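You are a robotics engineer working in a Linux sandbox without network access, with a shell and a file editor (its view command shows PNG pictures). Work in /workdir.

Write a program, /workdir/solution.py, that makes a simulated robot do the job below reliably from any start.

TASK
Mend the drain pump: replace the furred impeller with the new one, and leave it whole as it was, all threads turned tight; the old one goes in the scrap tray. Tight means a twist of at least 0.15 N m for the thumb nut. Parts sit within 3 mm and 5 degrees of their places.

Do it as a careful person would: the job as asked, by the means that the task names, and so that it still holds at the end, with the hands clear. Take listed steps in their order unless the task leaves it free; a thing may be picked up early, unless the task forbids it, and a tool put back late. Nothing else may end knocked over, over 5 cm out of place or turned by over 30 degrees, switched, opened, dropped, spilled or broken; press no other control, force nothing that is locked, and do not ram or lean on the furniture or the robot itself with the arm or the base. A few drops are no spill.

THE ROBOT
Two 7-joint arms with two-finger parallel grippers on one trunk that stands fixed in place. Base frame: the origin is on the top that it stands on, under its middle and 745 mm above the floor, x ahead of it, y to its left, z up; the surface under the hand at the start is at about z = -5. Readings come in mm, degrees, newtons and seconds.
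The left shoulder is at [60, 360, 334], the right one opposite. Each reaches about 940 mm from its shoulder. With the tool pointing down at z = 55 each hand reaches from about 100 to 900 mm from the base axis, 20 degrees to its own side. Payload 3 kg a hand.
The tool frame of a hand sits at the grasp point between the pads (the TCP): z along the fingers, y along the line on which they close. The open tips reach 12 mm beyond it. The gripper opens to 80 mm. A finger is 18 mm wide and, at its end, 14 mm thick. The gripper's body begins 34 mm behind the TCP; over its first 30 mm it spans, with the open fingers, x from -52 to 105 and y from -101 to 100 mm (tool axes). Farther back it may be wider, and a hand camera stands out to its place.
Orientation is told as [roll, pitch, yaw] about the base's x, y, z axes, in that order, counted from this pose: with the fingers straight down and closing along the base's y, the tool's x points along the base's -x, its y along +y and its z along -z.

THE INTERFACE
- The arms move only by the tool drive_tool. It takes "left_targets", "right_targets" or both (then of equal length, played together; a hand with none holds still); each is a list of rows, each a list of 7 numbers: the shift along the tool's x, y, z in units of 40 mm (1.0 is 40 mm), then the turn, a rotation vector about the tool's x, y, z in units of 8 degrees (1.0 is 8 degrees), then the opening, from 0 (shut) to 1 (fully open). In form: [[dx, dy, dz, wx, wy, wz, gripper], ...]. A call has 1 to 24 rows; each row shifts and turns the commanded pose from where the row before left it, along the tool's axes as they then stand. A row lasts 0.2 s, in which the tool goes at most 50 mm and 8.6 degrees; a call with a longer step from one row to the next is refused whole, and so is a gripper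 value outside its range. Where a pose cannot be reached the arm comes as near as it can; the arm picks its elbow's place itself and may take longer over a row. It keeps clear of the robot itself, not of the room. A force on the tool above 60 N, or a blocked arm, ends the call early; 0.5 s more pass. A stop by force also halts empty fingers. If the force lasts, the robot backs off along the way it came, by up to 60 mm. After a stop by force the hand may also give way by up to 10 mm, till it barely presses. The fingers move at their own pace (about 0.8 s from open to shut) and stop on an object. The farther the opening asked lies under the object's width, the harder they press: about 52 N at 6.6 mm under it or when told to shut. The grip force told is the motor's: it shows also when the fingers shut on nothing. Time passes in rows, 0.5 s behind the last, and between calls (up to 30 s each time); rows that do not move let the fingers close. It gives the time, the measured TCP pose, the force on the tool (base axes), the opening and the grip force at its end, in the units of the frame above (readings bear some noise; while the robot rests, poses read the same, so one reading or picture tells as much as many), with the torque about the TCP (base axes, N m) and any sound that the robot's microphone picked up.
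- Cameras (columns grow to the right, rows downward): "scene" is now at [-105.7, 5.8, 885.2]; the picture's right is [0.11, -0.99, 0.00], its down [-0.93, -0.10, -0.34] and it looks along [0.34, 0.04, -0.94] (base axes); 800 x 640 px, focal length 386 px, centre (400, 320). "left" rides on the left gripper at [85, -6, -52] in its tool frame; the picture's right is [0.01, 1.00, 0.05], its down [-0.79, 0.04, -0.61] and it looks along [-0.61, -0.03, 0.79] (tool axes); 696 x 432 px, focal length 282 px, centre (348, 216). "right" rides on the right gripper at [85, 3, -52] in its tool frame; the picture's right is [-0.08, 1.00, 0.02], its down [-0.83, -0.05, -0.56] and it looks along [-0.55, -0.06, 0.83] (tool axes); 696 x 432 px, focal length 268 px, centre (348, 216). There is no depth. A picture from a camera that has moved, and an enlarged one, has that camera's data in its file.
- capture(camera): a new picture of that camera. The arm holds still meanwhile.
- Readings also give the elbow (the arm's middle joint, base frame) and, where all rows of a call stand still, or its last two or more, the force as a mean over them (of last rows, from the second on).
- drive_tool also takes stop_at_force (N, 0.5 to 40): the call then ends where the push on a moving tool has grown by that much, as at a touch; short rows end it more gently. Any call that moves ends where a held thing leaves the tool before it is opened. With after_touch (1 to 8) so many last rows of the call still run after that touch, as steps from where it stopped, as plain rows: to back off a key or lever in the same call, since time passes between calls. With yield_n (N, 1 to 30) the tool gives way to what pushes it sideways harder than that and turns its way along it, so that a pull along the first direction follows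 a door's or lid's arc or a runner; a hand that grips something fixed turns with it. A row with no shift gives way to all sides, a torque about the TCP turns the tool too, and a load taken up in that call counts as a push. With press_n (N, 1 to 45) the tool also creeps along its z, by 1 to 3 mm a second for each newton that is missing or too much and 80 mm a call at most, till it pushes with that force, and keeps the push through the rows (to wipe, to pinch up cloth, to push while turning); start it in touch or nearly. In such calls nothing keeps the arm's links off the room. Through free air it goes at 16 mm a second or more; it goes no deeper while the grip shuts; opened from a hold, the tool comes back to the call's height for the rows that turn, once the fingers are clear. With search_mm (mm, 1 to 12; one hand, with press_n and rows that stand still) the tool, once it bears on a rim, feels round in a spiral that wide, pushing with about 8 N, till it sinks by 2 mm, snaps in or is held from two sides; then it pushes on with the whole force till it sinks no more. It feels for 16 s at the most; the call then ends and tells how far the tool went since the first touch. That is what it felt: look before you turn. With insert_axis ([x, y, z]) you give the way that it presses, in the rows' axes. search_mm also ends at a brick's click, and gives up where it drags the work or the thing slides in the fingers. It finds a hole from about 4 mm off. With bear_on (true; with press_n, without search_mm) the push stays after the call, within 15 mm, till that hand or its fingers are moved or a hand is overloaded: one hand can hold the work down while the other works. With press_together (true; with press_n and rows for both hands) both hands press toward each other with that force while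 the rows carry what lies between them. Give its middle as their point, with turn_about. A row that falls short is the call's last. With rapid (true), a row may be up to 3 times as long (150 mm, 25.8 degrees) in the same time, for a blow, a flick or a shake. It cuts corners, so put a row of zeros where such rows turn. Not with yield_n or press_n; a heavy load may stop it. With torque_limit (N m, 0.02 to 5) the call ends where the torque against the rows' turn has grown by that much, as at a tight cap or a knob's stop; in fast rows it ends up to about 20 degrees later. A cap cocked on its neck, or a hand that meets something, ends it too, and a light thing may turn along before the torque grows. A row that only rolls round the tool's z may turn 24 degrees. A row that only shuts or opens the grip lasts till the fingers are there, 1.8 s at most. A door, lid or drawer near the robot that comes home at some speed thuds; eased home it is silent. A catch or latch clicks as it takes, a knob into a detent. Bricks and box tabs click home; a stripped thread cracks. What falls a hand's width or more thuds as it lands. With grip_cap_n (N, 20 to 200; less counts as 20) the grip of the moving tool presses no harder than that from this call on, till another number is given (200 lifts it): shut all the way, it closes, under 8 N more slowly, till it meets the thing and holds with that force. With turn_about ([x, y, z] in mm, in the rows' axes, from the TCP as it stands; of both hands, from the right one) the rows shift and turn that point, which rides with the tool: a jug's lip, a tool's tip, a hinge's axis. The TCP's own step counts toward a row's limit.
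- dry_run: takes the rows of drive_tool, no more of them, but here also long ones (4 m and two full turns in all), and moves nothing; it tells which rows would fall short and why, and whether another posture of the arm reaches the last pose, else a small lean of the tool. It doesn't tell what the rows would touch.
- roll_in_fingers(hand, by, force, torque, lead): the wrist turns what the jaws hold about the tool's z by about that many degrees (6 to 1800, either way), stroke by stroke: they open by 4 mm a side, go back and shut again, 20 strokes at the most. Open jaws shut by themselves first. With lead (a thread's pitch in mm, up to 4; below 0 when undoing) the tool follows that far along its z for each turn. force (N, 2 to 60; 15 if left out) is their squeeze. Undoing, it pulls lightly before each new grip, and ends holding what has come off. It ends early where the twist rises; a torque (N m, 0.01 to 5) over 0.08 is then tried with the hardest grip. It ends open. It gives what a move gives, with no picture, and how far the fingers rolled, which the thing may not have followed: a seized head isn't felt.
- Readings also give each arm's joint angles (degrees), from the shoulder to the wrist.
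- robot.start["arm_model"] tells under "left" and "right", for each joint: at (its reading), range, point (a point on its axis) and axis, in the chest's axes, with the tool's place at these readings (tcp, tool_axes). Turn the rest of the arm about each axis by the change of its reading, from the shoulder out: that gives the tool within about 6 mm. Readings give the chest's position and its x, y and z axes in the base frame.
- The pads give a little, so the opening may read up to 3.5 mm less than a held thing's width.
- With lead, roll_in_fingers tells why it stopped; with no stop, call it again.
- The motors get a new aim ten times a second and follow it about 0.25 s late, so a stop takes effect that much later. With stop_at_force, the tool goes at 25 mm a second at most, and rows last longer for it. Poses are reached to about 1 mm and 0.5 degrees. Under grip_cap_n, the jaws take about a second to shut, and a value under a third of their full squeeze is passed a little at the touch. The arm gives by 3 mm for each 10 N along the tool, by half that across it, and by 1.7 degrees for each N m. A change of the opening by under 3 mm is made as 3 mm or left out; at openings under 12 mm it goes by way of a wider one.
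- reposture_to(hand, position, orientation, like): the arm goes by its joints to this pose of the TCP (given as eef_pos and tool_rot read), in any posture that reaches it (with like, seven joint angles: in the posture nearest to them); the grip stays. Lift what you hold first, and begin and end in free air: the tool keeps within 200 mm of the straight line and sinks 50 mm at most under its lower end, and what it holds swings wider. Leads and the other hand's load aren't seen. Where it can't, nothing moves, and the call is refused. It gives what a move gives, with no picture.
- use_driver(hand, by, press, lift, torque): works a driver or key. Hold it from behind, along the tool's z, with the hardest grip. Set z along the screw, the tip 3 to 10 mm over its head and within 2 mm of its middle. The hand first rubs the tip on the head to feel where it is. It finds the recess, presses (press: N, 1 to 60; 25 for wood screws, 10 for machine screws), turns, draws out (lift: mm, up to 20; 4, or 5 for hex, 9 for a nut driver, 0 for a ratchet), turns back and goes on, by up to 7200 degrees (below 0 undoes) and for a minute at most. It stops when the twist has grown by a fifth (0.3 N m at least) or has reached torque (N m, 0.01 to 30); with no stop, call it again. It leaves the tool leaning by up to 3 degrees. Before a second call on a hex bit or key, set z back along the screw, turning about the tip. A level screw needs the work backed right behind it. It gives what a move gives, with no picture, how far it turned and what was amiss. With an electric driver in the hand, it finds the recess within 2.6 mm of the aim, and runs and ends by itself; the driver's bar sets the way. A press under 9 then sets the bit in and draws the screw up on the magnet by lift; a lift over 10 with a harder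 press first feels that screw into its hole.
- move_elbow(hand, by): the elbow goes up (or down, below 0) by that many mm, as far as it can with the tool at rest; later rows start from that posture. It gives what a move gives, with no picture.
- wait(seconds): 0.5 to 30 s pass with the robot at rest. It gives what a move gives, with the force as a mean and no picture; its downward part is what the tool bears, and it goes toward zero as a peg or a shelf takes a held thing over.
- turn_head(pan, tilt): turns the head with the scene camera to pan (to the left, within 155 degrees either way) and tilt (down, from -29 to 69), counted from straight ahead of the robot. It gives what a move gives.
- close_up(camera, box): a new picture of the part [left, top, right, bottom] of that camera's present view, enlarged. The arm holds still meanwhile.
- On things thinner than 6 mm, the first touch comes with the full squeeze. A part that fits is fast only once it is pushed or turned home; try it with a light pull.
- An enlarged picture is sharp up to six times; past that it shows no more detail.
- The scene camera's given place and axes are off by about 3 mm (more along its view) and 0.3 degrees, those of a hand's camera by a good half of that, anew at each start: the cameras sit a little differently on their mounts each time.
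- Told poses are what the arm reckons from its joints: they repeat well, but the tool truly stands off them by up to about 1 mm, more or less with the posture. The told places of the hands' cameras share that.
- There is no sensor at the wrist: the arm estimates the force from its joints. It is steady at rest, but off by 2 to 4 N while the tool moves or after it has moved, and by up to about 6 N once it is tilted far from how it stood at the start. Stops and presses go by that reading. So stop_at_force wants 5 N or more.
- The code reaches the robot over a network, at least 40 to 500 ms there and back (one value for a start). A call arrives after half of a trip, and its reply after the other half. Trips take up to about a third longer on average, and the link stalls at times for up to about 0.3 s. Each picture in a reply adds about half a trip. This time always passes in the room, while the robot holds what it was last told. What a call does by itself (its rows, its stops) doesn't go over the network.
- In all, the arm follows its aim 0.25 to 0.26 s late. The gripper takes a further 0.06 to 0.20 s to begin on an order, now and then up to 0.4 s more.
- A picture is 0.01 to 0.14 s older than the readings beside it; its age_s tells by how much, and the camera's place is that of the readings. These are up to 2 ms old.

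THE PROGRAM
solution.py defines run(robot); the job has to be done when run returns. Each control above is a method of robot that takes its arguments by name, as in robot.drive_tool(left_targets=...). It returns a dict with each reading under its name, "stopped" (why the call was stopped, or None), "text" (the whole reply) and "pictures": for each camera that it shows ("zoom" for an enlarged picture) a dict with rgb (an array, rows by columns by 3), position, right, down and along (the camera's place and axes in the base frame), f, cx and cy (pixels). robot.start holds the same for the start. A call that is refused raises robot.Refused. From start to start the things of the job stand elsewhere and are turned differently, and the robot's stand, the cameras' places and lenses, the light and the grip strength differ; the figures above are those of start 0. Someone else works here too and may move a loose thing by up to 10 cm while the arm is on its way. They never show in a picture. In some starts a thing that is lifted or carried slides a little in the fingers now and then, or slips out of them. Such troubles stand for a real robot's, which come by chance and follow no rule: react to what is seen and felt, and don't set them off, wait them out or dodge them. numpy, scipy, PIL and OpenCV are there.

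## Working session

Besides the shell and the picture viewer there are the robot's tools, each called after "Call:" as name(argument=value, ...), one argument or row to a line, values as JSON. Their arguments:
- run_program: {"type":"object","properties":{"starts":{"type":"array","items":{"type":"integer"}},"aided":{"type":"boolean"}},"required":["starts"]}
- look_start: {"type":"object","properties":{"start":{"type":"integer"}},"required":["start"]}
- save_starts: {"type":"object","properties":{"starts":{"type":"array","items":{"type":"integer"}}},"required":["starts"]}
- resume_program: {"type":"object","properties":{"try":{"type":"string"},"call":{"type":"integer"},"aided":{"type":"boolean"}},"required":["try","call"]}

Start 0 reads:
time_s: 0.0
left_eef_pos: [594.7, 275.5, 292.3]
left_tool_rot: [0.0, 0.0, 0.0]
left_ft_force: [0.1, 0.2, -0.2]
left_ft_torque: [-0.01, 0.01, 0.0]
left_finger_gap: 79.9
left_gripper_force: 0.0
left_joint angles: [5.6, 1.3, 3.4, 123.1, -0.1, 55.6, 9.0]
left_elbow: [148.8, 346.0, 648.3]
right_eef_pos: [511.7, -217.1, 305.5]
right_tool_rot: [0.0, 0.0, 0.0]
right_ft_force: [0.0, 0.1, 0.0]
right_ft_torque: [-0.01, 0.0, 0.0]
right_finger_gap: 79.9
right_gripper_force: 0.0
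right_joint angles: [11.0, -10.9, 6.3, 135.0, 1.4, 55.8, 16.4]
right_elbow: [79.0, -347.0, 660.0]
chest position: [0.1, -0.1, 334.0]
chest axes: [[1.0, 0.0, 0.0], [0.0, 1.0, 0.0], [0.0, 0.0, 1.0]]
head pan, tilt: [6.0, 70.0]
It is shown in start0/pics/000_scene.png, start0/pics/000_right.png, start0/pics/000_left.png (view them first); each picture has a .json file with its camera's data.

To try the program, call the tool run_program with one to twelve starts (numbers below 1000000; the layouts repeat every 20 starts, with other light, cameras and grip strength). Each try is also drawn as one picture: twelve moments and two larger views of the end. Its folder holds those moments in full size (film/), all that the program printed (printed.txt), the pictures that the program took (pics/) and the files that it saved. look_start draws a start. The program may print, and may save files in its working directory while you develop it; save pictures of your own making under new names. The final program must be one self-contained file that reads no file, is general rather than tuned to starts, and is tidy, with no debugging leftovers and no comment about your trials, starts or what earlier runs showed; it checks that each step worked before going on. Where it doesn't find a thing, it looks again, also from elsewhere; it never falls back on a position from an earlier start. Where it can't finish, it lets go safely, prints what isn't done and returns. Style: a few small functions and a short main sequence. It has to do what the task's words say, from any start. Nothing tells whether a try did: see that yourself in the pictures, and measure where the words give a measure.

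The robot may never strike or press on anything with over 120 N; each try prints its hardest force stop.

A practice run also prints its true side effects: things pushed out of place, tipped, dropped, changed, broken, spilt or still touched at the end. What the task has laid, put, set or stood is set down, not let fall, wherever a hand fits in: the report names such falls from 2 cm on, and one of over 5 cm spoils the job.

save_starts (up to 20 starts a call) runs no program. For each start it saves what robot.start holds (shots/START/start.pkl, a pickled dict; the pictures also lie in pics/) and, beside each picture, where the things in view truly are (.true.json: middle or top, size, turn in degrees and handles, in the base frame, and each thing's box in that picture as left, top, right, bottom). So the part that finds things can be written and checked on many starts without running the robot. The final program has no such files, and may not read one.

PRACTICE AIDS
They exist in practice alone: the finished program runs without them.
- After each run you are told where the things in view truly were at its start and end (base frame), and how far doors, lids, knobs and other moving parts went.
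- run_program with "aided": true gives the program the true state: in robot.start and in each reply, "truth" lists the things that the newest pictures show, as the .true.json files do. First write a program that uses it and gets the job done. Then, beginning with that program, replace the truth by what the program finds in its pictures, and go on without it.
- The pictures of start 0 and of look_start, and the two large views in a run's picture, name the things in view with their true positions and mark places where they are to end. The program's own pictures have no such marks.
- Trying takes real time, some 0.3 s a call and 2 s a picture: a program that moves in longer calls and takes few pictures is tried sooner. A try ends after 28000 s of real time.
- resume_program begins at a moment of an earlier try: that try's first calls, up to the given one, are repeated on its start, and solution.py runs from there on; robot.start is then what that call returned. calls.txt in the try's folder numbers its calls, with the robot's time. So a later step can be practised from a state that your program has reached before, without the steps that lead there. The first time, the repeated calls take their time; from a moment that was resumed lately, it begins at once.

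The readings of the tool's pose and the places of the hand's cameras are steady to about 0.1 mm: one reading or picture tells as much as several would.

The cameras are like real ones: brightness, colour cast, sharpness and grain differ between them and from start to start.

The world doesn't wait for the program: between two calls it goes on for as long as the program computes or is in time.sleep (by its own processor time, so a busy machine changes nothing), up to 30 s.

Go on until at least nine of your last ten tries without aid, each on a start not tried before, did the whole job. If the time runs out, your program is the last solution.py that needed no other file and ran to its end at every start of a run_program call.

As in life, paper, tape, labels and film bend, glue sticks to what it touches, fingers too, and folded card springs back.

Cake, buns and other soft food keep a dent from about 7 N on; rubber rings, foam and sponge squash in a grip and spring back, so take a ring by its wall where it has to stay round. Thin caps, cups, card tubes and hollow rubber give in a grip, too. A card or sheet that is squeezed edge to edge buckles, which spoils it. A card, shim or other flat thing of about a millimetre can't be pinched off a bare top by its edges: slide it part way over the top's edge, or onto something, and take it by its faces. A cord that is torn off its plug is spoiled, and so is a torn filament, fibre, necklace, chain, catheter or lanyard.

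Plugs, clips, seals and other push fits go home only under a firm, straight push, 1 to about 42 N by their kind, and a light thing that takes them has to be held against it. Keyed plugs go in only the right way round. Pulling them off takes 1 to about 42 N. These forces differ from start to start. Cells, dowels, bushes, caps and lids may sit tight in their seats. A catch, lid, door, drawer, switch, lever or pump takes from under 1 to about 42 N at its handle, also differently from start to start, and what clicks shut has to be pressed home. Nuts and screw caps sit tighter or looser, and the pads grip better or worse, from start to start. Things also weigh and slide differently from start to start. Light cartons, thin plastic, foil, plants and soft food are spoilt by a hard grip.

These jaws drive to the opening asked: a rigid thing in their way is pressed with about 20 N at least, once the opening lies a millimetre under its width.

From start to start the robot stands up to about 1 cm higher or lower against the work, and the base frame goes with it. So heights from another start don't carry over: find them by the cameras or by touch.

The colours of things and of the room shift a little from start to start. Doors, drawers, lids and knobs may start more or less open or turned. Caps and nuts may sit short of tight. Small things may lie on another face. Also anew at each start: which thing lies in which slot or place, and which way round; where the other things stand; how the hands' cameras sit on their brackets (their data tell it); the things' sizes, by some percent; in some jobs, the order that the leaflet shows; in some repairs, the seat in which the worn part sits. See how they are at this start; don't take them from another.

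```bash
cd /workdir; ls -laR . | head -50; cat start0/pics/*.json; nproc; free -g; python3 -c "import cv2, scipy, numpy; print(cv2.__version__, scipy.__version__, numpy.__version__)"
```

```text
.:
total 16
drwxr-xr-x  4 agent agent 4096 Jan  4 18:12 .
drwxr-xr-x 22 root  root  4096 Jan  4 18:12 ..
drwxr-xr-x  2 agent agent 4096 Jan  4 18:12 pics
drwxr-xr-x  3 agent agent 4096 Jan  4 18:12 start0

./pics:
total 8
drwxr-xr-x 2 agent agent 4096 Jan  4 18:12 .
drwxr-xr-x 4 agent agent 4096 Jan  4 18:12 ..

./start0:
total 12
drwxr-xr-x 3 agent agent 4096 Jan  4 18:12 .
drwxr-xr-x 4 agent agent 4096 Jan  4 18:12 ..
drwxr-xr-x 2 agent agent 4096 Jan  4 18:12 pics

./start0/pics:
total 1420
drwxr-xr-x 2 agent agent   4096 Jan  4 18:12 .
drwxr-xr-x 3 agent agent   4096 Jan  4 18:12 ..
-rw-r--r-- 1 agent agent    197 Jan  1  1970 000_left.json
-rw-r--r-- 1 agent agent 367144 Jan  1  1970 000_left.png
-rw-r--r-- 1 agent agent    195 Jan  1  1970 000_right.json
-rw-r--r-- 1 agent agent 447200 Jan  1  1970 000_right.png
-rw-r--r-- 1 agent agent    193 Jan  1  1970 000_scene.json
-rw-r--r-- 1 agent agent 610730 Jan  1  1970 000_scene.png
{"position": [510.2, 271.2, 344.4], "right": [-0.0138, 0.9985, -0.0521], "down": [0.7922, 0.0427, 0.6087], "along": [0.6101, -0.0329, -0.7916], "f": 282.5, "cx": 348.0, "cy": 216.0, "age_s": 0.013}{"position": [427.3, -214.9, 358.5], "right": [0.0763, 0.9969, -0.022], "down": [0.8286, -0.0511, 0.5574], "along": [0.5546, -0.0608, -0.83], "f": 267.5, "cx": 348.0, "cy": 216.0, "age_s": 0.017}{"position": [-105.7, 5.8, 885.2], "right": [0.1053, -0.9944, 0.0], "down": [-0.9343, -0.099, -0.3423], "along": [0.3404, 0.0361, -0.9396], "f": 386.1, "cx": 400.0, "cy": 320.0, "age_s": 0.016}2
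               total        used        free      shared  buff/cache   available
Mem:               3           0           3           0           0           3
Swap:              0           0           0
4.12.0 1.16.1 2.3.5
```

View /workdir/start0/pics/000_scene.png

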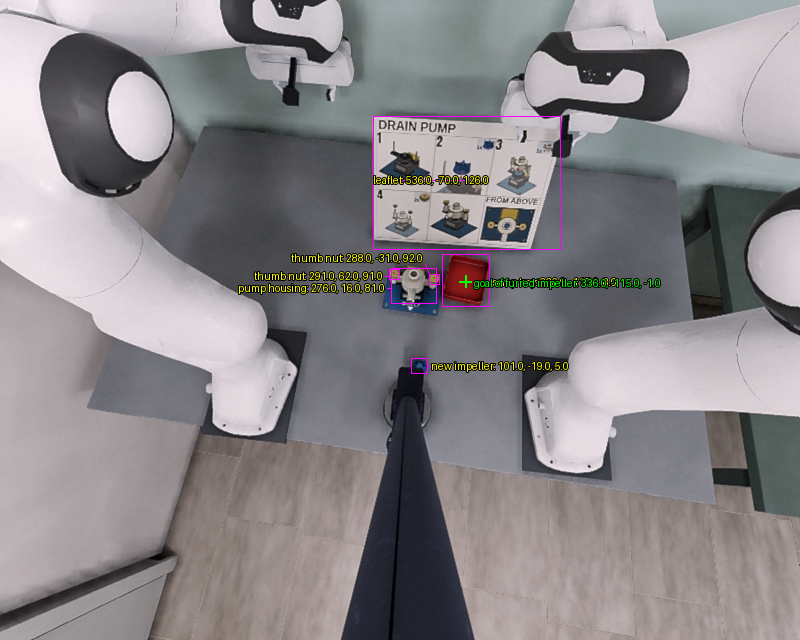

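View /workdir/start0/pics/000_right.png

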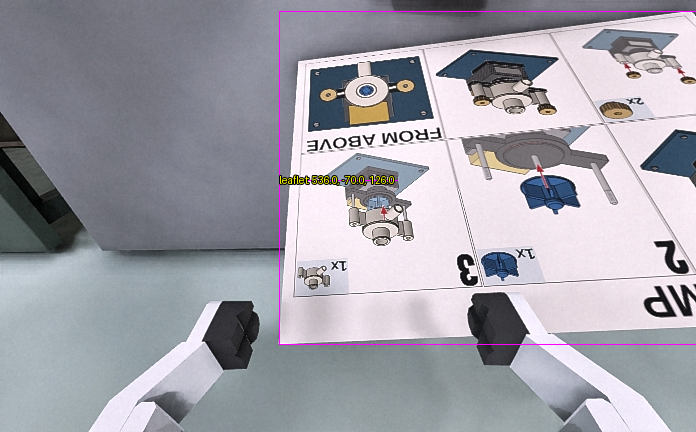

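View /workdir/start0/pics/000_left.png

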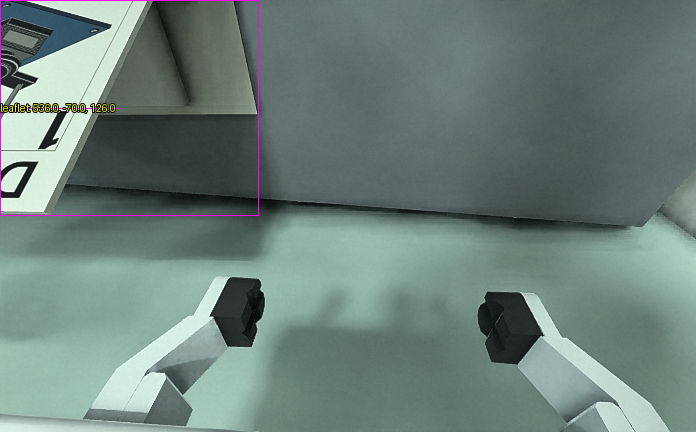

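Call:
save_starts(
  starts=[0,1,2,3,4,5,6,7,8,9,10,11,12,13,14,15,16,17,18,19],
)

```text
shots/0: start.pkl, pics/000_scene.true.json, pics/000_right.true.json, pics/000_left.true.json
shots/1: start.pkl, pics/000_scene.true.json, pics/000_right.true.json, pics/000_left.true.json
shots/2: start.pkl, pics/000_scene.true.json, pics/000_right.true.json, pics/000_left.true.json
shots/3: start.pkl, pics/000_scene.true.json, pics/000_right.true.json, pics/000_left.true.json
shots/4: start.pkl, pics/000_scene.true.json, pics/000_right.true.json, pics/000_left.true.json
shots/5: start.pkl, pics/000_scene.true.json, pics/000_right.true.json, pics/000_left.true.json
shots/6: start.pkl, pics/000_scene.true.json, pics/000_right.true.json, pics/000_left.true.json
shots/7: start.pkl, pics/000_scene.true.json, pics/000_right.true.json, pics/000_left.true.json
shots/8: start.pkl, pics/000_scene.true.json, pics/000_right.true.json, pics/000_left.true.json
shots/9: start.pkl, pics/000_scene.true.json, pics/000_right.true.json, pics/000_left.true.json
shots/10: start.pkl, pics/000_scene.true.json, pics/000_right.true.json, pics/000_left.true.json
shots/11: start.pkl, pics/000_scene.true.json, pics/000_right.true.json, pics/000_left.true.json
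shots/12: start.pkl, pics/000_scene.true.json, pics/000_right.true.json, pics/000_left.true.json
shots/13: start.pkl, pics/000_scene.true.json, pics/000_right.true.json, pics/000_left.true.json
shots/14: start.pkl, pics/000_scene.true.json, pics/000_right.true.json, pics/000_left.true.json
shots/15: start.pkl, pics/000_scene.true.json, pics/000_right.true.json, pics/000_left.true.json
shots/16: start.pkl, pics/000_scene.true.json, pics/000_right.true.json, pics/000_left.true.json
shots/17: start.pkl, pics/000_scene.true.json, pics/000_right.true.json, pics/000_left.true.json
shots/18: start.pkl, pics/000_scene.true.json, pics/000_right.true.json, pics/000_left.true.json
shots/19: start.pkl, pics/000_scene.true.json, pics/000_right.true.json, pics/000_left.true.json
```

```bash
cd /workdir; ls -R shots/0; cat shots/0/pics/000_scene.true.json; echo; python3 -c "
import pickle
d=pickle.load(open('shots/0/start.pkl','rb'))
for k,v in d.items():
    if k=='pictures':
        for c,p in v.items(): print(c,{a:(b if a!='rgb' else b.shape) for a,b in p.items()})
    else: print(k,repr(v))
"
```

```text
shots/0:
pics
start.pkl

shots/0/pics:
000_left.json
000_left.png
000_left.true.json
000_right.json
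000_right.png
000_right.true.json
000_scene.json
000_scene.png
000_scene.true.json
{"time_s": 0.0, "things": [{"name": "new impeller", "centre": [101.0, -19.0, 5.0], "size": [37.0, 37.0, 20.0], "yaw": -101.0, "tilt": 0, "foot_top_z": [-5.0, 15.0], "box": [411, 358, 427, 373]}, {"name": "pump housing", "centre": [276.0, 16.0, 81.0], "size": [108.0, 79.0, 48.0], "yaw": -92.0, "tilt": 0, "foot_top_z": [56.0, 105.0], "box": [391, 268, 436, 303]}, {"name": "thumb nut", "centre": [291.0, 62.0, 91.0], "size": [21.0, 21.0, 12.0], "yaw": -92.0, "tilt": 0, "foot_top_z": [85.0, 97.0], "box": [389, 269, 399, 279]}, {"name": "thumb nut", "centre": [288.0, -31.0, 92.0], "size": [21.0, 21.0, 12.0], "yaw": 112.0, "tilt": 0, "foot_top_z": [86.0, 98.0], "box": [429, 274, 439, 284]}, {"name": "scrap tray", "top": [336.0, -115.0, -1.0], "size": [108.0, 88.0], "yaw": -8.0}, {"name": "leaflet", "centre": [536.0, -70.0, 126.0], "size": [415.0, 190.0, 262.0], "yaw": -88.0, "tilt": 0, "foot_top_z": [-5.0, 257.0], "box": [373, 116, 560, 249]}, {"name": "scrap tray", "centre": [336.0, -115.0, 8.0], "size": [120.0, 100.0, 25.0], "yaw": -8.0, "tilt": 0, "foot_top_z": [-5.0, 20.0], "box": [442, 254, 489, 306]}]}
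stopped None
text 'time_s: 0.0\nleft_eef_pos: [594.7, 275.5, 292.3]\nleft_tool_rot: [0.0, 0.0, 0.0]\nleft_ft_force: [0.1, 0.2, -0.2]\nleft_ft_torque: [-0.01, 0.01, 0.0]\nleft_finger_gap: 79.9\nleft_gripper_force: 0.0\nleft_joint angles: [5.6, 1.3, 3.4, 123.1, -0.1, 55.6, 9.0]\nleft_elbow: [148.8, 346.0, 648.3]\nright_eef_pos: [511.7, -217.1, 305.5]\nright_tool_rot: [0.0, 0.0, 0.0]\nright_ft_force: [0.0, 0.1, 0.0]\nright_ft_torque: [-0.01, 0.0, 0.0]\nright_finger_gap: 79.9\nright_gripper_force: 0.0\nright_joint angles: [11.0, -10.9, 6.3, 135.0, 1.4, 55.8, 16.4]\nright_elbow: [79.0, -347.0, 660.0]\nchest position: [0.1, -0.1, 334.0]\nchest axes: [[1.0, 0.0, 0.0], [0.0, 1.0, 0.0], [0.0, 0.0, 1.0]]\nhead pan, tilt: [6.0, 70.0]'
time_s 0.0
left_eef_pos [594.7, 275.5, 292.3]
left_tool_rot [0.0, 0.0, 0.0]
left_ft_force [0.1, 0.2, -0.2]
left_ft_torque [-0.01, 0.01, 0.0]
left_finger_gap 79.9
left_gripper_force 0.0
left_joint angles [5.6, 1.3, 3.4, 123.1, -0.1, 55.6, 9.0]
left_elbow [148.8, 346.0, 648.3]
right_eef_pos [511.7, -217.1, 305.5]
right_tool_rot [0.0, 0.0, 0.0]
right_ft_force [0.0, 0.1, 0.0]
right_ft_torque [-0.01, 0.0, 0.0]
right_finger_gap 79.9
right_gripper_force 0.0
right_joint angles [11.0, -10.9, 6.3, 135.0, 1.4, 55.8, 16.4]
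right_elbow [79.0, -347.0, 660.0]
chest position [0.1, -0.1, 334.0]
chest axes [[1.0, 0.0, 0.0], [0.0, 1.0, 0.0], [0.0, 0.0, 1.0]]
head pan, tilt [6.0, 70.0]
scene {'position': array([-105.7,    5.8,  885.2]), 'right': array([ 0.1053, -0.9944,  0.    ]), 'down': array([-0.9343, -0.099 , -0.3423]), 'along': array([ 0.3404,  0.0361, -0.9396]), 'f': 386.1, 'cx': 400.0, 'cy': 320.0, 'age_s': 0.016, 'rgb': (640, 800, 3)}
right {'position': array([ 427.3, -214.9,  358.5]), 'right': array([ 0.0763,  0.9969, -0.022 ]), 'down': array([ 0.8286, -0.0511,  0.5574]), 'along': array([ 0.5546, -0.0608, -0.83  ]), 'f': 267.5, 'cx': 348.0, 'cy': 216.0, 'age_s': 0.017, 'rgb': (432, 696, 3)}
left {'position': array([510.2, 271.2, 344.4]), 'right': array([-0.0138,  0.9985, -0.0521]), 'down': array([0.7922, 0.0427, 0.6087]), 'along': array([ 0.6101, -0.0329, -0.7916]), 'f': 282.5, 'cx': 348.0, 'cy': 216.0, 'age_s': 0.013, 'rgb': (432, 696, 3)}
arm_model {'left': {'at': [5.59, 1.29, 3.39, 123.11, -0.11, 55.57, 9.02], 'range': [[-164.0, 164.0], [-99.0, 99.0], [-164.0, 164.0], [6.0, 174.0], [-164.0, 164.0], [-33.0, 179.0], [-209.0, 119.0]], 'point': [[60.0, 360.0, 0.0], [60.0, 360.0, 0.0], [67.1, 359.3, 316.0], [148.5, 346.4, 314.1], [507.5, 289.5, 165.3], [507.5, 289.5, 165.3], [594.5, 275.7, 58.4]], 'axis': [[0.0, 0.0, -1.0], [0.0975, 0.9952, 0.0], [-0.0223, 0.0022, -0.9997], [0.1561, 0.9877, -0.0013], [-0.815, 0.1295, 0.5648], [0.1571, 0.9876, 0.0002], [-0.0007, -0.0001, 1.0]], 'slides': [False, False, False, False, False, False, False], 'tcp': [594.6, 275.7, -41.6], 'tool_axes': [[-1.0, 0.0003, -0.0007], [0.0003, 1.0, 0.0001], [0.0007, 0.0001, -1.0]]}, 'right': {'at': [11.01, -10.87, 6.34, 134.97, 1.42, 55.84, 16.44], 'range': [[-164.0, 164.0], [-99.0, 99.0], [-164.0, 164.0], [6.0, 174.0],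 [-164.0, 164.0], [-33.0, 179.0], [-209.0, 119.0]], 'point': [[60.0, -360.0, 0.0], [60.0, -360.0, 0.0], [1.5, -371.4, 310.4], [78.8, -347.1, 325.8], [427.4, -242.1, 178.5], [427.4, -242.1, 178.5], [511.8, -217.2, 71.5]], 'axis': [[0.0, 0.0, 1.0], [-0.191, 0.9816, 0.0], [-0.1852, -0.036, 0.9821], [-0.2963, 0.9549, -0.0208], [0.7937, 0.234, -0.5615], [-0.283, 0.9591, -0.0003], [0.0001, -0.0003, -1.0]], 'slides': [False, False, False, False, False, False, False], 'tcp': [511.8, -217.3, -28.5], 'tool_axes': [[-1.0, 0.0, -0.0001], [0.0, 1.0, -0.0003], [0.0001, -0.0003, -1.0]]}}
```

```bash
cd /workdir; python3 -c "
import json,pickle
for s in range(20):
    t=json.load(open(f'shots/{s}/pics/000_scene.true.json'))
    d=pickle.load(open(f'shots/{s}/start.pkl','rb'))
    print(s,d['left_eef_pos'],d['right_eef_pos'],d['head pan, tilt'], d['pictures']['scene']['position'])
    for o in (t if isinstance(t,list) else t['things']):
        print('   ',{k:v for k,v in o.items() if k!='box'})
"
```

```text
0 [594.7, 275.5, 292.3] [511.7, -217.1, 305.5] [6.0, 70.0] [-105.7    5.8  885.2]
    {'name': 'new impeller', 'centre': [101.0, -19.0, 5.0], 'size': [37.0, 37.0, 20.0], 'yaw': -101.0, 'tilt': 0, 'foot_top_z': [-5.0, 15.0]}
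    {'name': 'pump housing', 'centre': [276.0, 16.0, 81.0], 'size': [108.0, 79.0, 48.0], 'yaw': -92.0, 'tilt': 0, 'foot_top_z': [56.0, 105.0]}
    {'name': 'thumb nut', 'centre': [291.0, 62.0, 91.0], 'size': [21.0, 21.0, 12.0], 'yaw': -92.0, 'tilt': 0, 'foot_top_z': [85.0, 97.0]}
    {'name': 'thumb nut', 'centre': [288.0, -31.0, 92.0], 'size': [21.0, 21.0, 12.0], 'yaw': 112.0, 'tilt': 0, 'foot_top_z': [86.0, 98.0]}
    {'name': 'scrap tray', 'top': [336.0, -115.0, -1.0], 'size': [108.0, 88.0], 'yaw': -8.0}
    {'name': 'leaflet', 'centre': [536.0, -70.0, 126.0], 'size': [415.0, 190.0, 262.0], 'yaw': -88.0, 'tilt': 0, 'foot_top_z': [-5.0, 257.0]}
    {'name': 'scrap tray', 'centre': [336.0, -115.0, 8.0], 'size': [120.0, 100.0, 25.0], 'yaw': -8.0, 'tilt': 0, 'foot_top_z': [-5.0, 20.0]}
1 [539.1, 38.3, 310.2] [516.3, -381.9, 368.0] [-21.7, 63.1] [-101.5  -23.3  893.1]
    {'name': 'new impeller', 'centre': [280.0, -134.0, 2.0], 'size': [38.0, 38.0, 20.0], 'yaw': 69.0, 'tilt': 0, 'foot_top_z': [-8.0, 12.0]}
    {'name': 'pump housing', 'centre': [293.0, -24.0, 79.0], 'size': [111.0, 82.0, 50.0], 'yaw': -97.0, 'tilt': 0, 'foot_top_z': [54.0, 104.0]}
    {'name': 'thumb nut', 'centre': [312.0, 22.0, 90.0], 'size': [22.0, 22.0, 12.0], 'yaw': -97.0, 'tilt': 0, 'foot_top_z': [84.0, 96.0]}
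    {'name': 'thumb nut', 'centre': [301.0, -73.0, 91.0], 'size': [22.0, 22.0, 12.0], 'yaw': 28.0, 'tilt': 0, 'foot_top_z': [85.0, 98.0]}
    {'name': 'scrap tray', 'top': [286.0, -319.0, -4.0], 'size': [108.0, 88.0], 'yaw': 28.0}
    {'name': 'leaflet', 'centre': [590.0, 10.0, 134.0], 'size': [452.0, 207.0, 285.0], 'yaw': -101.0, 'tilt': 0, 'foot_top_z': [-8.0, 277.0]}
    {'name': 'scrap tray', 'centre': [286.0, -319.0, 4.0], 'size': [120.0, 100.0, 25.0], 'yaw': 28.0, 'tilt': 0, 'foot_top_z': [-8.0, 17.0]}
2 [560.6, 266.4, 281.4] [563.8, -284.6, 324.9] [-10.6, 62.2] [-97.1 -11.7 894. ]
    {'name': 'new impeller', 'centre': [424.0, -51.0, 3.0], 'size': [38.0, 38.0, 20.0], 'yaw': -148.0, 'tilt': 0, 'foot_top_z': [-7.0, 13.0]}
    {'name': 'pump housing', 'centre': [323.0, 47.0, 80.0], 'size': [110.0, 81.0, 49.0], 'yaw': -87.0, 'tilt': 0, 'foot_top_z': [55.0, 105.0]}
    {'name': 'thumb nut', 'centre': [334.0, 96.0, 92.0], 'size': [22.0, 22.0, 12.0], 'yaw': -148.0, 'tilt': 0, 'foot_top_z': [85.0, 98.0]}
    {'name': 'thumb nut', 'centre': [339.0, 1.0, 91.0], 'size': [22.0, 22.0, 12.0], 'yaw': -87.0, 'tilt': 0, 'foot_top_z': [85.0, 97.0]}
    {'name': 'scrap tray', 'top': [389.0, -142.0, -3.0], 'size': [108.0, 88.0], 'yaw': -41.0}
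    {'name': 'leaflet', 'centre': [581.0, -50.0, 127.0], 'size': [424.0, 195.0, 268.0], 'yaw': -86.0, 'tilt': 0, 'foot_top_z': [-7.0, 261.0]}
    {'name': 'scrap tray', 'centre': [389.0, -142.0, 5.0], 'size': [120.0, 100.0, 25.0], 'yaw': -41.0, 'tilt': 0, 'foot_top_z': [-7.0, 18.0]}
3 [540.9, 171.4, 302.8] [522.1, -206.9, 322.3] [2.3, 71.6] [-108.     2.1  884.4]
    {'name': 'new impeller', 'centre': [241.0, -131.0, 0.0], 'size': [39.0, 39.0, 20.0], 'yaw': -58.0, 'tilt': 0, 'foot_top_z': [-10.0, 11.0]}
    {'name': 'pump housing', 'centre': [236.0, 42.0, 79.0], 'size': [112.0, 82.0, 50.0], 'yaw': -92.0, 'tilt': 0, 'foot_top_z': [54.0, 104.0]}
    {'name': 'thumb nut', 'centre': [251.0, 90.0, 91.0], 'size': [22.0, 22.0, 13.0], 'yaw': -73.0, 'tilt': 0, 'foot_top_z': [85.0, 97.0]}
    {'name': 'thumb nut', 'centre': [248.0, -7.0, 91.0], 'size': [22.0, 22.0, 13.0], 'yaw': -118.0, 'tilt': 0, 'foot_top_z': [84.0, 97.0]}
    {'name': 'scrap tray', 'top': [114.0, -139.0, -6.0], 'size': [108.0, 88.0], 'yaw': 143.0}
    {'name': 'leaflet', 'centre': [523.0, 51.0, 117.0], 'size': [402.0, 184.0, 254.0], 'yaw': -88.0, 'tilt': 0, 'foot_top_z': [-10.0, 244.0]}
4 [556.2, 321.3, 285.3] [528.2, -78.8, 386.4] [-12.4, 67.9] [-104.3  -12.3  888. ]
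    {'name': 'new impeller', 'centre': [225.0, 28.0, 8.0], 'size': [37.0, 37.0, 20.0], 'yaw': -161.0, 'tilt': 0, 'foot_top_z': [-2.0, 18.0]}
    {'name': 'pump housing', 'centre': [294.0, 103.0, 84.0], 'size': [108.0, 79.0, 48.0], 'yaw': -84.0, 'tilt': 0, 'foot_top_z': [60.0, 108.0]}
    {'name': 'thumb nut', 'centre': [302.0, 151.0, 95.0], 'size': [21.0, 21.0, 12.0], 'yaw': -58.0, 'tilt': 0, 'foot_top_z': [89.0, 101.0]}
    {'name': 'thumb nut', 'centre': [312.0, 58.0, 95.0], 'size': [21.0, 21.0, 12.0], 'yaw': -84.0, 'tilt': 0, 'foot_top_z': [88.0, 101.0]}
    {'name': 'scrap tray', 'top': [229.0, -129.0, 2.0], 'size': [108.0, 88.0], 'yaw': -76.0}
    {'name': 'leaflet', 'centre': [563.0, 169.0, 134.0], 'size': [431.0, 198.0, 272.0], 'yaw': -98.0, 'tilt': 0, 'foot_top_z': [-2.0, 271.0]}
5 [480.5, 67.1, 395.2] [544.4, -374.3, 363.6] [-19.0, 63.6] [-101.   -20.4  892.5]
    {'name': 'new impeller', 'centre': [314.0, -238.0, 9.0], 'size': [38.0, 38.0, 20.0], 'yaw': -142.0, 'tilt': 0, 'foot_top_z': [-1.0, 19.0]}
    {'name': 'pump housing', 'centre': [317.0, -33.0, 86.0], 'size': [110.0, 81.0, 50.0], 'yaw': -96.0, 'tilt': 0, 'foot_top_z': [61.0, 111.0]}
    {'name': 'thumb nut', 'centre': [335.0, 13.0, 98.0], 'size': [22.0, 22.0, 12.0], 'yaw': 146.0, 'tilt': 0, 'foot_top_z': [92.0, 105.0]}
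    {'name': 'thumb nut', 'centre': [326.0, -81.0, 97.0], 'size': [22.0, 22.0, 12.0], 'yaw': -96.0, 'tilt': 0, 'foot_top_z': [91.0, 103.0]}
    {'name': 'scrap tray', 'top': [219.0, -250.0, 3.0], 'size': [108.0, 88.0], 'yaw': 85.0}
    {'name': 'leaflet', 'centre': [525.0, -153.0, 135.0], 'size': [432.0, 198.0, 273.0], 'yaw': -106.0, 'tilt': 0, 'foot_top_z': [-1.0, 271.0]}
6 [427.8, 395.2, 368.2] [641.4, 7.9, 361.3] [-20.4, 68.8] [-107.6  -19.4  887.2]
    {'name': 'new impeller', 'centre': [149.0, 95.0, 1.0], 'size': [37.0, 37.0, 19.0], 'yaw': -98.0, 'tilt': 0, 'foot_top_z': [-9.0, 11.0]}
    {'name': 'pump housing', 'centre': [250.0, 133.0, 77.0], 'size': [108.0, 79.0, 48.0], 'yaw': -86.0, 'tilt': 0, 'foot_top_z': [53.0, 101.0]}
    {'name': 'thumb nut', 'centre': [260.0, 180.0, 88.0], 'size': [21.0, 21.0, 12.0], 'yaw': 8.0, 'tilt': 0, 'foot_top_z': [82.0, 94.0]}
    {'name': 'thumb nut', 'centre': [267.0, 88.0, 89.0], 'size': [21.0, 21.0, 12.0], 'yaw': 104.0, 'tilt': 0, 'foot_top_z': [82.0, 95.0]}
    {'name': 'scrap tray', 'top': [262.0, -154.0, -5.0], 'size': [108.0, 88.0], 'yaw': -22.0}
    {'name': 'leaflet', 'centre': [582.0, 80.0, 131.0], 'size': [443.0, 203.0, 280.0], 'yaw': -88.0, 'tilt': 0, 'foot_top_z': [-9.0, 271.0]}
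7 [616.0, 243.7, 346.9] [466.9, -243.1, 339.0] [-12.8, 68.2] [-104.8  -12.5  887.6]
    {'name': 'new impeller', 'centre': [80.0, -139.0, 1.0], 'size': [39.0, 39.0, 21.0], 'yaw': 11.0, 'tilt': 0, 'foot_top_z': [-9.0, 11.0]}
    {'name': 'pump housing', 'centre': [225.0, 21.0, 81.0], 'size': [114.0, 84.0, 51.0], 'yaw': -90.0, 'tilt': 0, 'foot_top_z': [56.0, 107.0]}
    {'name': 'thumb nut', 'centre': [239.0, 71.0, 93.0], 'size': [23.0, 23.0, 13.0], 'yaw': -108.0, 'tilt': 0, 'foot_top_z': [87.0, 100.0]}
    {'name': 'thumb nut', 'centre': [239.0, -28.0, 94.0], 'size': [23.0, 23.0, 13.0], 'yaw': -143.0, 'tilt': 0, 'foot_top_z': [88.0, 101.0]}
    {'name': 'scrap tray', 'top': [342.0, -145.0, -5.0], 'size': [108.0, 88.0], 'yaw': 116.0}
    {'name': 'leaflet', 'centre': [546.0, -32.0, 123.0], 'size': [417.0, 191.0, 264.0], 'yaw': -98.0, 'tilt': 0, 'foot_top_z': [-9.0, 254.0]}
    {'name': 'scrap tray', 'centre': [342.0, -145.0, 3.0], 'size': [120.0, 100.0, 25.0], 'yaw': 116.0, 'tilt': 0, 'foot_top_z': [-9.0, 16.0]}
8 [457.0, 492.5, 379.6] [559.3, 61.3, 320.1] [11.9, 61.7] [-96.7  13.4 894.6]
    {'name': 'new impeller', 'centre': [136.0, 121.0, 6.0], 'size': [38.0, 38.0, 20.0], 'yaw': 162.0, 'tilt': 0, 'foot_top_z': [-4.0, 16.0]}
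    {'name': 'pump housing', 'centre': [260.0, 198.0, 83.0], 'size': [109.0, 80.0, 49.0], 'yaw': -83.0, 'tilt': 0, 'foot_top_z': [58.0, 107.0]}
    {'name': 'thumb nut', 'centre': [267.0, 246.0, 94.0], 'size': [22.0, 22.0, 12.0], 'yaw': 3.0, 'tilt': 0, 'foot_top_z': [88.0, 100.0]}
    {'name': 'thumb nut', 'centre': [278.0, 153.0, 93.0], 'size': [22.0, 22.0, 12.0], 'yaw': -83.0, 'tilt': 0, 'foot_top_z': [87.0, 99.0]}
    {'name': 'scrap tray', 'top': [300.0, 11.0, 0.0], 'size': [108.0, 88.0], 'yaw': -74.0}
    {'name': 'leaflet', 'centre': [513.0, 337.0, 133.0], 'size': [433.0, 199.0, 274.0], 'yaw': -87.0, 'tilt': 0, 'foot_top_z': [-4.0, 270.0]}
    {'name': 'scrap tray', 'centre': [300.0, 11.0, 9.0], 'size': [120.0, 100.0, 25.0], 'yaw': -74.0, 'tilt': 0, 'foot_top_z': [-4.0, 21.0]}
9 [610.4, 320.6, 297.2] [665.0, -173.5, 338.8] [-6.4, 63.8] [-98.2  -6.9 892.3]
    {'name': 'new impeller', 'centre': [322.0, -60.0, 3.0], 'size': [39.0, 39.0, 21.0], 'yaw': -173.0, 'tilt': 0, 'foot_top_z': [-7.0, 14.0]}
    {'name': 'pump housing', 'centre': [297.0, 117.0, 83.0], 'size': [113.0, 84.0, 51.0], 'yaw': -91.0, 'tilt': 0, 'foot_top_z': [57.0, 109.0]}
    {'name': 'thumb nut', 'centre': [311.0, 166.0, 95.0], 'size': [22.0, 22.0, 13.0], 'yaw': -159.0, 'tilt': 0, 'foot_top_z': [88.0, 101.0]}
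    {'name': 'thumb nut', 'centre': [310.0, 68.0, 94.0], 'size': [22.0, 22.0, 13.0], 'yaw': -91.0, 'tilt': 0, 'foot_top_z': [88.0, 100.0]}
    {'name': 'scrap tray', 'top': [348.0, -200.0, -3.0], 'size': [108.0, 88.0], 'yaw': -94.0}
    {'name': 'leaflet', 'centre': [581.0, 48.0, 133.0], 'size': [443.0, 203.0, 280.0], 'yaw': -107.0, 'tilt': 0, 'foot_top_z': [-7.0, 273.0]}
10 [652.5, 235.3, 293.8] [525.8, -244.8, 369.2] [-2.7, 65.8] [-100.4   -2.7  890.2]
    {'name': 'new impeller', 'centre': [379.0, -89.0, 7.0], 'size': [38.0, 38.0, 20.0], 'yaw': 17.0, 'tilt': 0, 'foot_top_z': [-3.0, 17.0]}
    {'name': 'pump housing', 'centre': [304.0, 64.0, 84.0], 'size': [110.0, 81.0, 49.0], 'yaw': -84.0, 'tilt': 0, 'foot_top_z': [59.0, 109.0]}
    {'name': 'thumb nut', 'centre': [313.0, 113.0, 95.0], 'size': [22.0, 22.0, 12.0], 'yaw': 120.0, 'tilt': 0, 'foot_top_z': [89.0, 102.0]}
    {'name': 'thumb nut', 'centre': [322.0, 18.0, 96.0], 'size': [22.0, 22.0, 12.0], 'yaw': -142.0, 'tilt': 0, 'foot_top_z': [90.0, 102.0]}
    {'name': 'scrap tray', 'top': [259.0, -141.0, 1.0], 'size': [108.0, 88.0], 'yaw': -53.0}
    {'name': 'leaflet', 'centre': [569.0, 73.0, 137.0], 'size': [445.0, 204.0, 281.0], 'yaw': -81.0, 'tilt': 0, 'foot_top_z': [-3.0, 278.0]}
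11 [641.5, 120.7, 342.5] [542.9, -382.8, 366.1] [-19.9, 69.1] [-107.8  -18.9  886.8]
    {'name': 'new impeller', 'centre': [275.0, -162.0, 4.0], 'size': [39.0, 39.0, 21.0], 'yaw': -96.0, 'tilt': 0, 'foot_top_z': [-6.0, 15.0]}
    {'name': 'pump housing', 'centre': [240.0, 6.0, 84.0], 'size': [114.0, 84.0, 51.0], 'yaw': -97.0, 'tilt': 0, 'foot_top_z': [59.0, 110.0]}
    {'name': 'thumb nut', 'centre': [259.0, 53.0, 95.0], 'size': [23.0, 23.0, 13.0], 'yaw': -97.0, 'tilt': 0, 'foot_top_z': [89.0, 102.0]}
    {'name': 'thumb nut', 'centre': [248.0, -44.0, 96.0], 'size': [23.0, 23.0, 13.0], 'yaw': 71.0, 'tilt': 0, 'foot_top_z': [89.0, 102.0]}
    {'name': 'scrap tray', 'top': [136.0, -217.0, -2.0], 'size': [108.0, 88.0], 'yaw': -97.0}
    {'name': 'leaflet', 'centre': [518.0, -45.0, 118.0], 'size': [392.0, 180.0, 247.0], 'yaw': -107.0, 'tilt': 0, 'foot_top_z': [-6.0, 241.0]}
12 [319.9, 456.6, 373.9] [556.9, 84.8, 303.6] [15.8, 67.4] [-104.5   15.6  888.5]
    {'name': 'new impeller', 'centre': [87.0, 167.0, 8.0], 'size': [38.0, 38.0, 20.0], 'yaw': -123.0, 'tilt': 0, 'foot_top_z': [-2.0, 18.0]}
    {'name': 'pump housing', 'centre': [299.0, 188.0, 86.0], 'size': [110.0, 81.0, 49.0], 'yaw': -90.0, 'tilt': 0, 'foot_top_z': [61.0, 110.0]}
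    {'name': 'thumb nut', 'centre': [313.0, 235.0, 96.0], 'size': [22.0, 22.0, 12.0], 'yaw': -90.0, 'tilt': 0, 'foot_top_z': [90.0, 103.0]}
    {'name': 'thumb nut', 'centre': [312.0, 141.0, 96.0], 'size': [22.0, 22.0, 12.0], 'yaw': -90.0, 'tilt': 0, 'foot_top_z': [90.0, 103.0]}
    {'name': 'scrap tray', 'top': [301.0, -52.0, 2.0], 'size': [108.0, 88.0], 'yaw': 177.0}
    {'name': 'leaflet', 'centre': [609.0, 85.0, 128.0], 'size': [410.0, 188.0, 259.0], 'yaw': -83.0, 'tilt': 0, 'foot_top_z': [-2.0, 258.0]}
    {'name': 'scrap tray', 'centre': [301.0, -52.0, 11.0], 'size': [120.0, 100.0, 25.0], 'yaw': 177.0, 'tilt': 0, 'foot_top_z': [-2.0, 23.0]}
13 [510.4, 169.4, 355.2] [459.9, -232.6, 331.8] [-12.8, 68.1] [-104.7  -12.5  887.8]
    {'name': 'new impeller', 'centre': [155.0, -171.0, 3.0], 'size': [40.0, 40.0, 21.0], 'yaw': -130.0, 'tilt': 0, 'foot_top_z': [-7.0, 14.0]}
    {'name': 'pump housing', 'centre': [177.0, 26.0, 85.0], 'size': [115.0, 85.0, 52.0], 'yaw': -84.0, 'tilt': 0, 'foot_top_z': [58.0, 111.0]}
    {'name': 'thumb nut', 'centre': [186.0, 77.0, 97.0], 'size': [23.0, 23.0, 13.0], 'yaw': -169.0, 'tilt': 0, 'foot_top_z': [91.0, 104.0]}
    {'name': 'thumb nut', 'centre': [196.0, -21.0, 96.0], 'size': [23.0, 23.0, 13.0], 'yaw': -84.0, 'tilt': 0, 'foot_top_z': [89.0, 102.0]}
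    {'name': 'scrap tray', 'top': [293.0, -180.0, -3.0], 'size': [108.0, 88.0], 'yaw': -103.0}
    {'name': 'leaflet', 'centre': [510.0, 57.0, 123.0], 'size': [412.0, 189.0, 260.0], 'yaw': -90.0, 'tilt': 0, 'foot_top_z': [-7.0, 253.0]}
    {'name': 'scrap tray', 'centre': [293.0, -180.0, 6.0], 'size': [120.0, 100.0, 25.0], 'yaw': -103.0, 'tilt': 0, 'foot_top_z': [-7.0, 18.0]}
14 [492.2, 179.1, 311.2] [493.9, -264.1, 319.0] [-18.9, 62.4] [-99.6 -20.8 893.7]
    {'name': 'new impeller', 'centre': [316.0, -285.0, 4.0], 'size': [38.0, 38.0, 20.0], 'yaw': 68.0, 'tilt': 0, 'foot_top_z': [-6.0, 14.0]}
    {'name': 'pump housing', 'centre': [292.0, 46.0, 82.0], 'size': [110.0, 81.0, 49.0], 'yaw': -89.0, 'tilt': 0, 'foot_top_z': [57.0, 106.0]}
    {'name': 'thumb nut', 'centre': [305.0, 94.0, 93.0], 'size': [22.0, 22.0, 12.0], 'yaw': 166.0, 'tilt': 0, 'foot_top_z': [87.0, 99.0]}
    {'name': 'thumb nut', 'centre': [306.0, -1.0, 93.0], 'size': [22.0, 22.0, 12.0], 'yaw': 24.0, 'tilt': 0, 'foot_top_z': [87.0, 100.0]}
    {'name': 'scrap tray', 'top': [437.0, -247.0, -2.0], 'size': [108.0, 88.0], 'yaw': -78.0}
    {'name': 'leaflet', 'centre': [622.0, 63.0, 128.0], 'size': [425.0, 195.0, 268.0], 'yaw': -94.0, 'tilt': 0, 'foot_top_z': [-6.0, 263.0]}
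    {'name': 'scrap tray', 'centre': [437.0, -247.0, 7.0], 'size': [120.0, 100.0, 25.0], 'yaw': -78.0, 'tilt': 0, 'foot_top_z': [-6.0, 19.0]}
15 [471.5, 324.8, 329.1] [534.6, -159.9, 364.0] [-6.3, 64.7] [-99.4  -6.7 891.3]
    {'name': 'new impeller', 'centre': [310.0, -80.0, 0.0], 'size': [39.0, 39.0, 21.0], 'yaw': -132.0, 'tilt': 0, 'foot_top_z': [-10.0, 11.0]}
    {'name': 'pump housing', 'centre': [278.0, 91.0, 81.0], 'size': [114.0, 84.0, 51.0], 'yaw': -96.0, 'tilt': 0, 'foot_top_z': [55.0, 107.0]}
    {'name': 'thumb nut', 'centre': [297.0, 139.0, 93.0], 'size': [23.0, 23.0, 13.0], 'yaw': 33.0, 'tilt': 0, 'foot_top_z': [87.0, 99.0]}
    {'name': 'thumb nut', 'centre': [287.0, 41.0, 92.0], 'size': [23.0, 23.0, 13.0], 'yaw': -96.0, 'tilt': 0, 'foot_top_z': [85.0, 98.0]}
    {'name': 'scrap tray', 'top': [198.0, -96.0, -6.0], 'size': [108.0, 88.0], 'yaw': -163.0}
    {'name': 'leaflet', 'centre': [537.0, 36.0, 114.0], 'size': [392.0, 180.0, 248.0], 'yaw': -86.0, 'tilt': 0, 'foot_top_z': [-10.0, 238.0]}
16 [610.7, 272.8, 354.1] [527.2, -170.1, 339.3] [-9.6, 64.3] [-99.4 -10.3 891.7]
    {'name': 'new impeller', 'centre': [208.0, -44.0, 2.0], 'size': [38.0, 38.0, 20.0], 'yaw': 92.0, 'tilt': 0, 'foot_top_z': [-8.0, 12.0]}
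    {'name': 'pump housing', 'centre': [276.0, 81.0, 79.0], 'size': [110.0, 81.0, 49.0], 'yaw': -93.0, 'tilt': 0, 'foot_top_z': [55.0, 104.0]}
    {'name': 'thumb nut', 'centre': [293.0, 128.0, 90.0], 'size': [22.0, 22.0, 12.0], 'yaw': 1.0, 'tilt': 0, 'foot_top_z': [84.0, 97.0]}
    {'name': 'thumb nut', 'centre': [287.0, 33.0, 90.0], 'size': [22.0, 22.0, 12.0], 'yaw': 18.0, 'tilt': 0, 'foot_top_z': [84.0, 97.0]}
    {'name': 'scrap tray', 'top': [320.0, -155.0, -4.0], 'size': [108.0, 88.0], 'yaw': 128.0}
    {'name': 'leaflet', 'centre': [578.0, 53.0, 133.0], 'size': [447.0, 205.0, 283.0], 'yaw': -91.0, 'tilt': 0, 'foot_top_z': [-8.0, 274.0]}
    {'name': 'scrap tray', 'centre': [320.0, -155.0, 4.0], 'size': [120.0, 100.0, 25.0], 'yaw': 128.0, 'tilt': 0, 'foot_top_z': [-8.0, 17.0]}
17 [401.6, 507.3, 388.1] [575.6, 41.6, 364.7] [11.0, 63.2] [-98.2  12.  892.9]
    {'name': 'new impeller', 'centre': [150.0, 2.0, 3.0], 'size': [37.0, 37.0, 19.0], 'yaw': 23.0, 'tilt': 0, 'foot_top_z': [-7.0, 13.0]}
    {'name': 'pump housing', 'centre': [191.0, 166.0, 79.0], 'size': [107.0, 79.0, 48.0], 'yaw': -89.0, 'tilt': 0, 'foot_top_z': [55.0, 103.0]}
    {'name': 'thumb nut', 'centre': [203.0, 212.0, 91.0], 'size': [21.0, 21.0, 12.0], 'yaw': -126.0, 'tilt': 0, 'foot_top_z': [85.0, 97.0]}
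    {'name': 'thumb nut', 'centre': [205.0, 120.0, 90.0], 'size': [21.0, 21.0, 12.0], 'yaw': -153.0, 'tilt': 0, 'foot_top_z': [84.0, 96.0]}
    {'name': 'scrap tray', 'top': [260.0, -49.0, -3.0], 'size': [108.0, 88.0], 'yaw': 26.0}
    {'name': 'leaflet', 'centre': [489.0, 84.0, 119.0], 'size': [397.0, 182.0, 251.0], 'yaw': -89.0, 'tilt': 0, 'foot_top_z': [-7.0, 244.0]}
18 [504.7, 375.2, 385.4] [653.4, -134.2, 377.9] [14.0, 64.5] [-100.5   14.9  891.5]
    {'name': 'new impeller', 'centre': [288.0, -66.0, 3.0], 'size': [37.0, 37.0, 20.0], 'yaw': 20.0, 'tilt': 0, 'foot_top_z': [-7.0, 13.0]}
    {'name': 'pump housing', 'centre': [317.0, 138.0, 79.0], 'size': [108.0, 80.0, 48.0], 'yaw': -86.0, 'tilt': 0, 'foot_top_z': [55.0, 103.0]}
    {'name': 'thumb nut', 'centre': [327.0, 186.0, 90.0], 'size': [21.0, 21.0, 12.0], 'yaw': -60.0, 'tilt': 0, 'foot_top_z': [84.0, 96.0]}
    {'name': 'thumb nut', 'centre': [333.0, 93.0, 90.0], 'size': [21.0, 21.0, 12.0], 'yaw': -86.0, 'tilt': 0, 'foot_top_z': [83.0, 96.0]}
    {'name': 'scrap tray', 'top': [388.0, -82.0, -3.0], 'size': [108.0, 88.0], 'yaw': 110.0}
    {'name': 'leaflet', 'centre': [571.0, 232.0, 134.0], 'size': [446.0, 205.0, 282.0], 'yaw': -71.0, 'tilt': 0, 'foot_top_z': [-7.0, 275.0]}
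19 [554.2, 240.5, 319.8] [606.9, -146.0, 281.5] [0.6, 69.1] [-1.045e+02  7.000e-01  8.869e+02]
    {'name': 'new impeller', 'centre': [152.0, -76.0, 3.0], 'size': [38.0, 38.0, 20.0], 'yaw': -101.0, 'tilt': 0, 'foot_top_z': [-7.0, 13.0]}
    {'name': 'pump housing', 'centre': [231.0, 77.0, 80.0], 'size': [109.0, 80.0, 49.0], 'yaw': -97.0, 'tilt': 0, 'foot_top_z': [55.0, 104.0]}
    {'name': 'thumb nut', 'centre': [249.0, 122.0, 92.0], 'size': [22.0, 22.0, 12.0], 'yaw': -148.0, 'tilt': 0, 'foot_top_z': [86.0, 98.0]}
    {'name': 'thumb nut', 'centre': [238.0, 29.0, 90.0], 'size': [22.0, 22.0, 12.0], 'yaw': -97.0, 'tilt': 0, 'foot_top_z': [84.0, 97.0]}
    {'name': 'scrap tray', 'top': [282.0, -162.0, -3.0], 'size': [108.0, 88.0], 'yaw': -50.0}
    {'name': 'leaflet', 'centre': [503.0, 118.0, 123.0], 'size': [411.0, 189.0, 260.0], 'yaw': -77.0, 'tilt': 0, 'foot_top_z': [-7.0, 253.0]}
    {'name': 'scrap tray', 'centre': [282.0, -162.0, 6.0], 'size': [120.0, 100.0, 25.0], 'yaw': -50.0, 'tilt': 0, 'foot_top_z': [-7.0, 18.0]}
```

```bash
cd /workdir; mkdir -p tmp; python3 -c "
import pickle,numpy as np,cv2
ims=[pickle.load(open(f'shots/{s}/start.pkl','rb'))['pictures']['scene']['rgb'] for s in range(20)]
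for k in range(2):
    rows=[]
    sel=ims[k*10:k*10+10]+[ims[0]*0]*2
    for r in range(3):
        rows.append(np.hstack([cv2.putText(np.ascontiguousarray(i[100:520,150:650]),str(k*10+r*4+j),(5,25),0,1,(255,255,0),2) for j,i in enumerate(sel[r*4:r*4+4])]))
    cv2.imwrite(f'tmp/m{k}.png',np.vstack(rows)[...,::-1])
"
```

```text
(no output)
```

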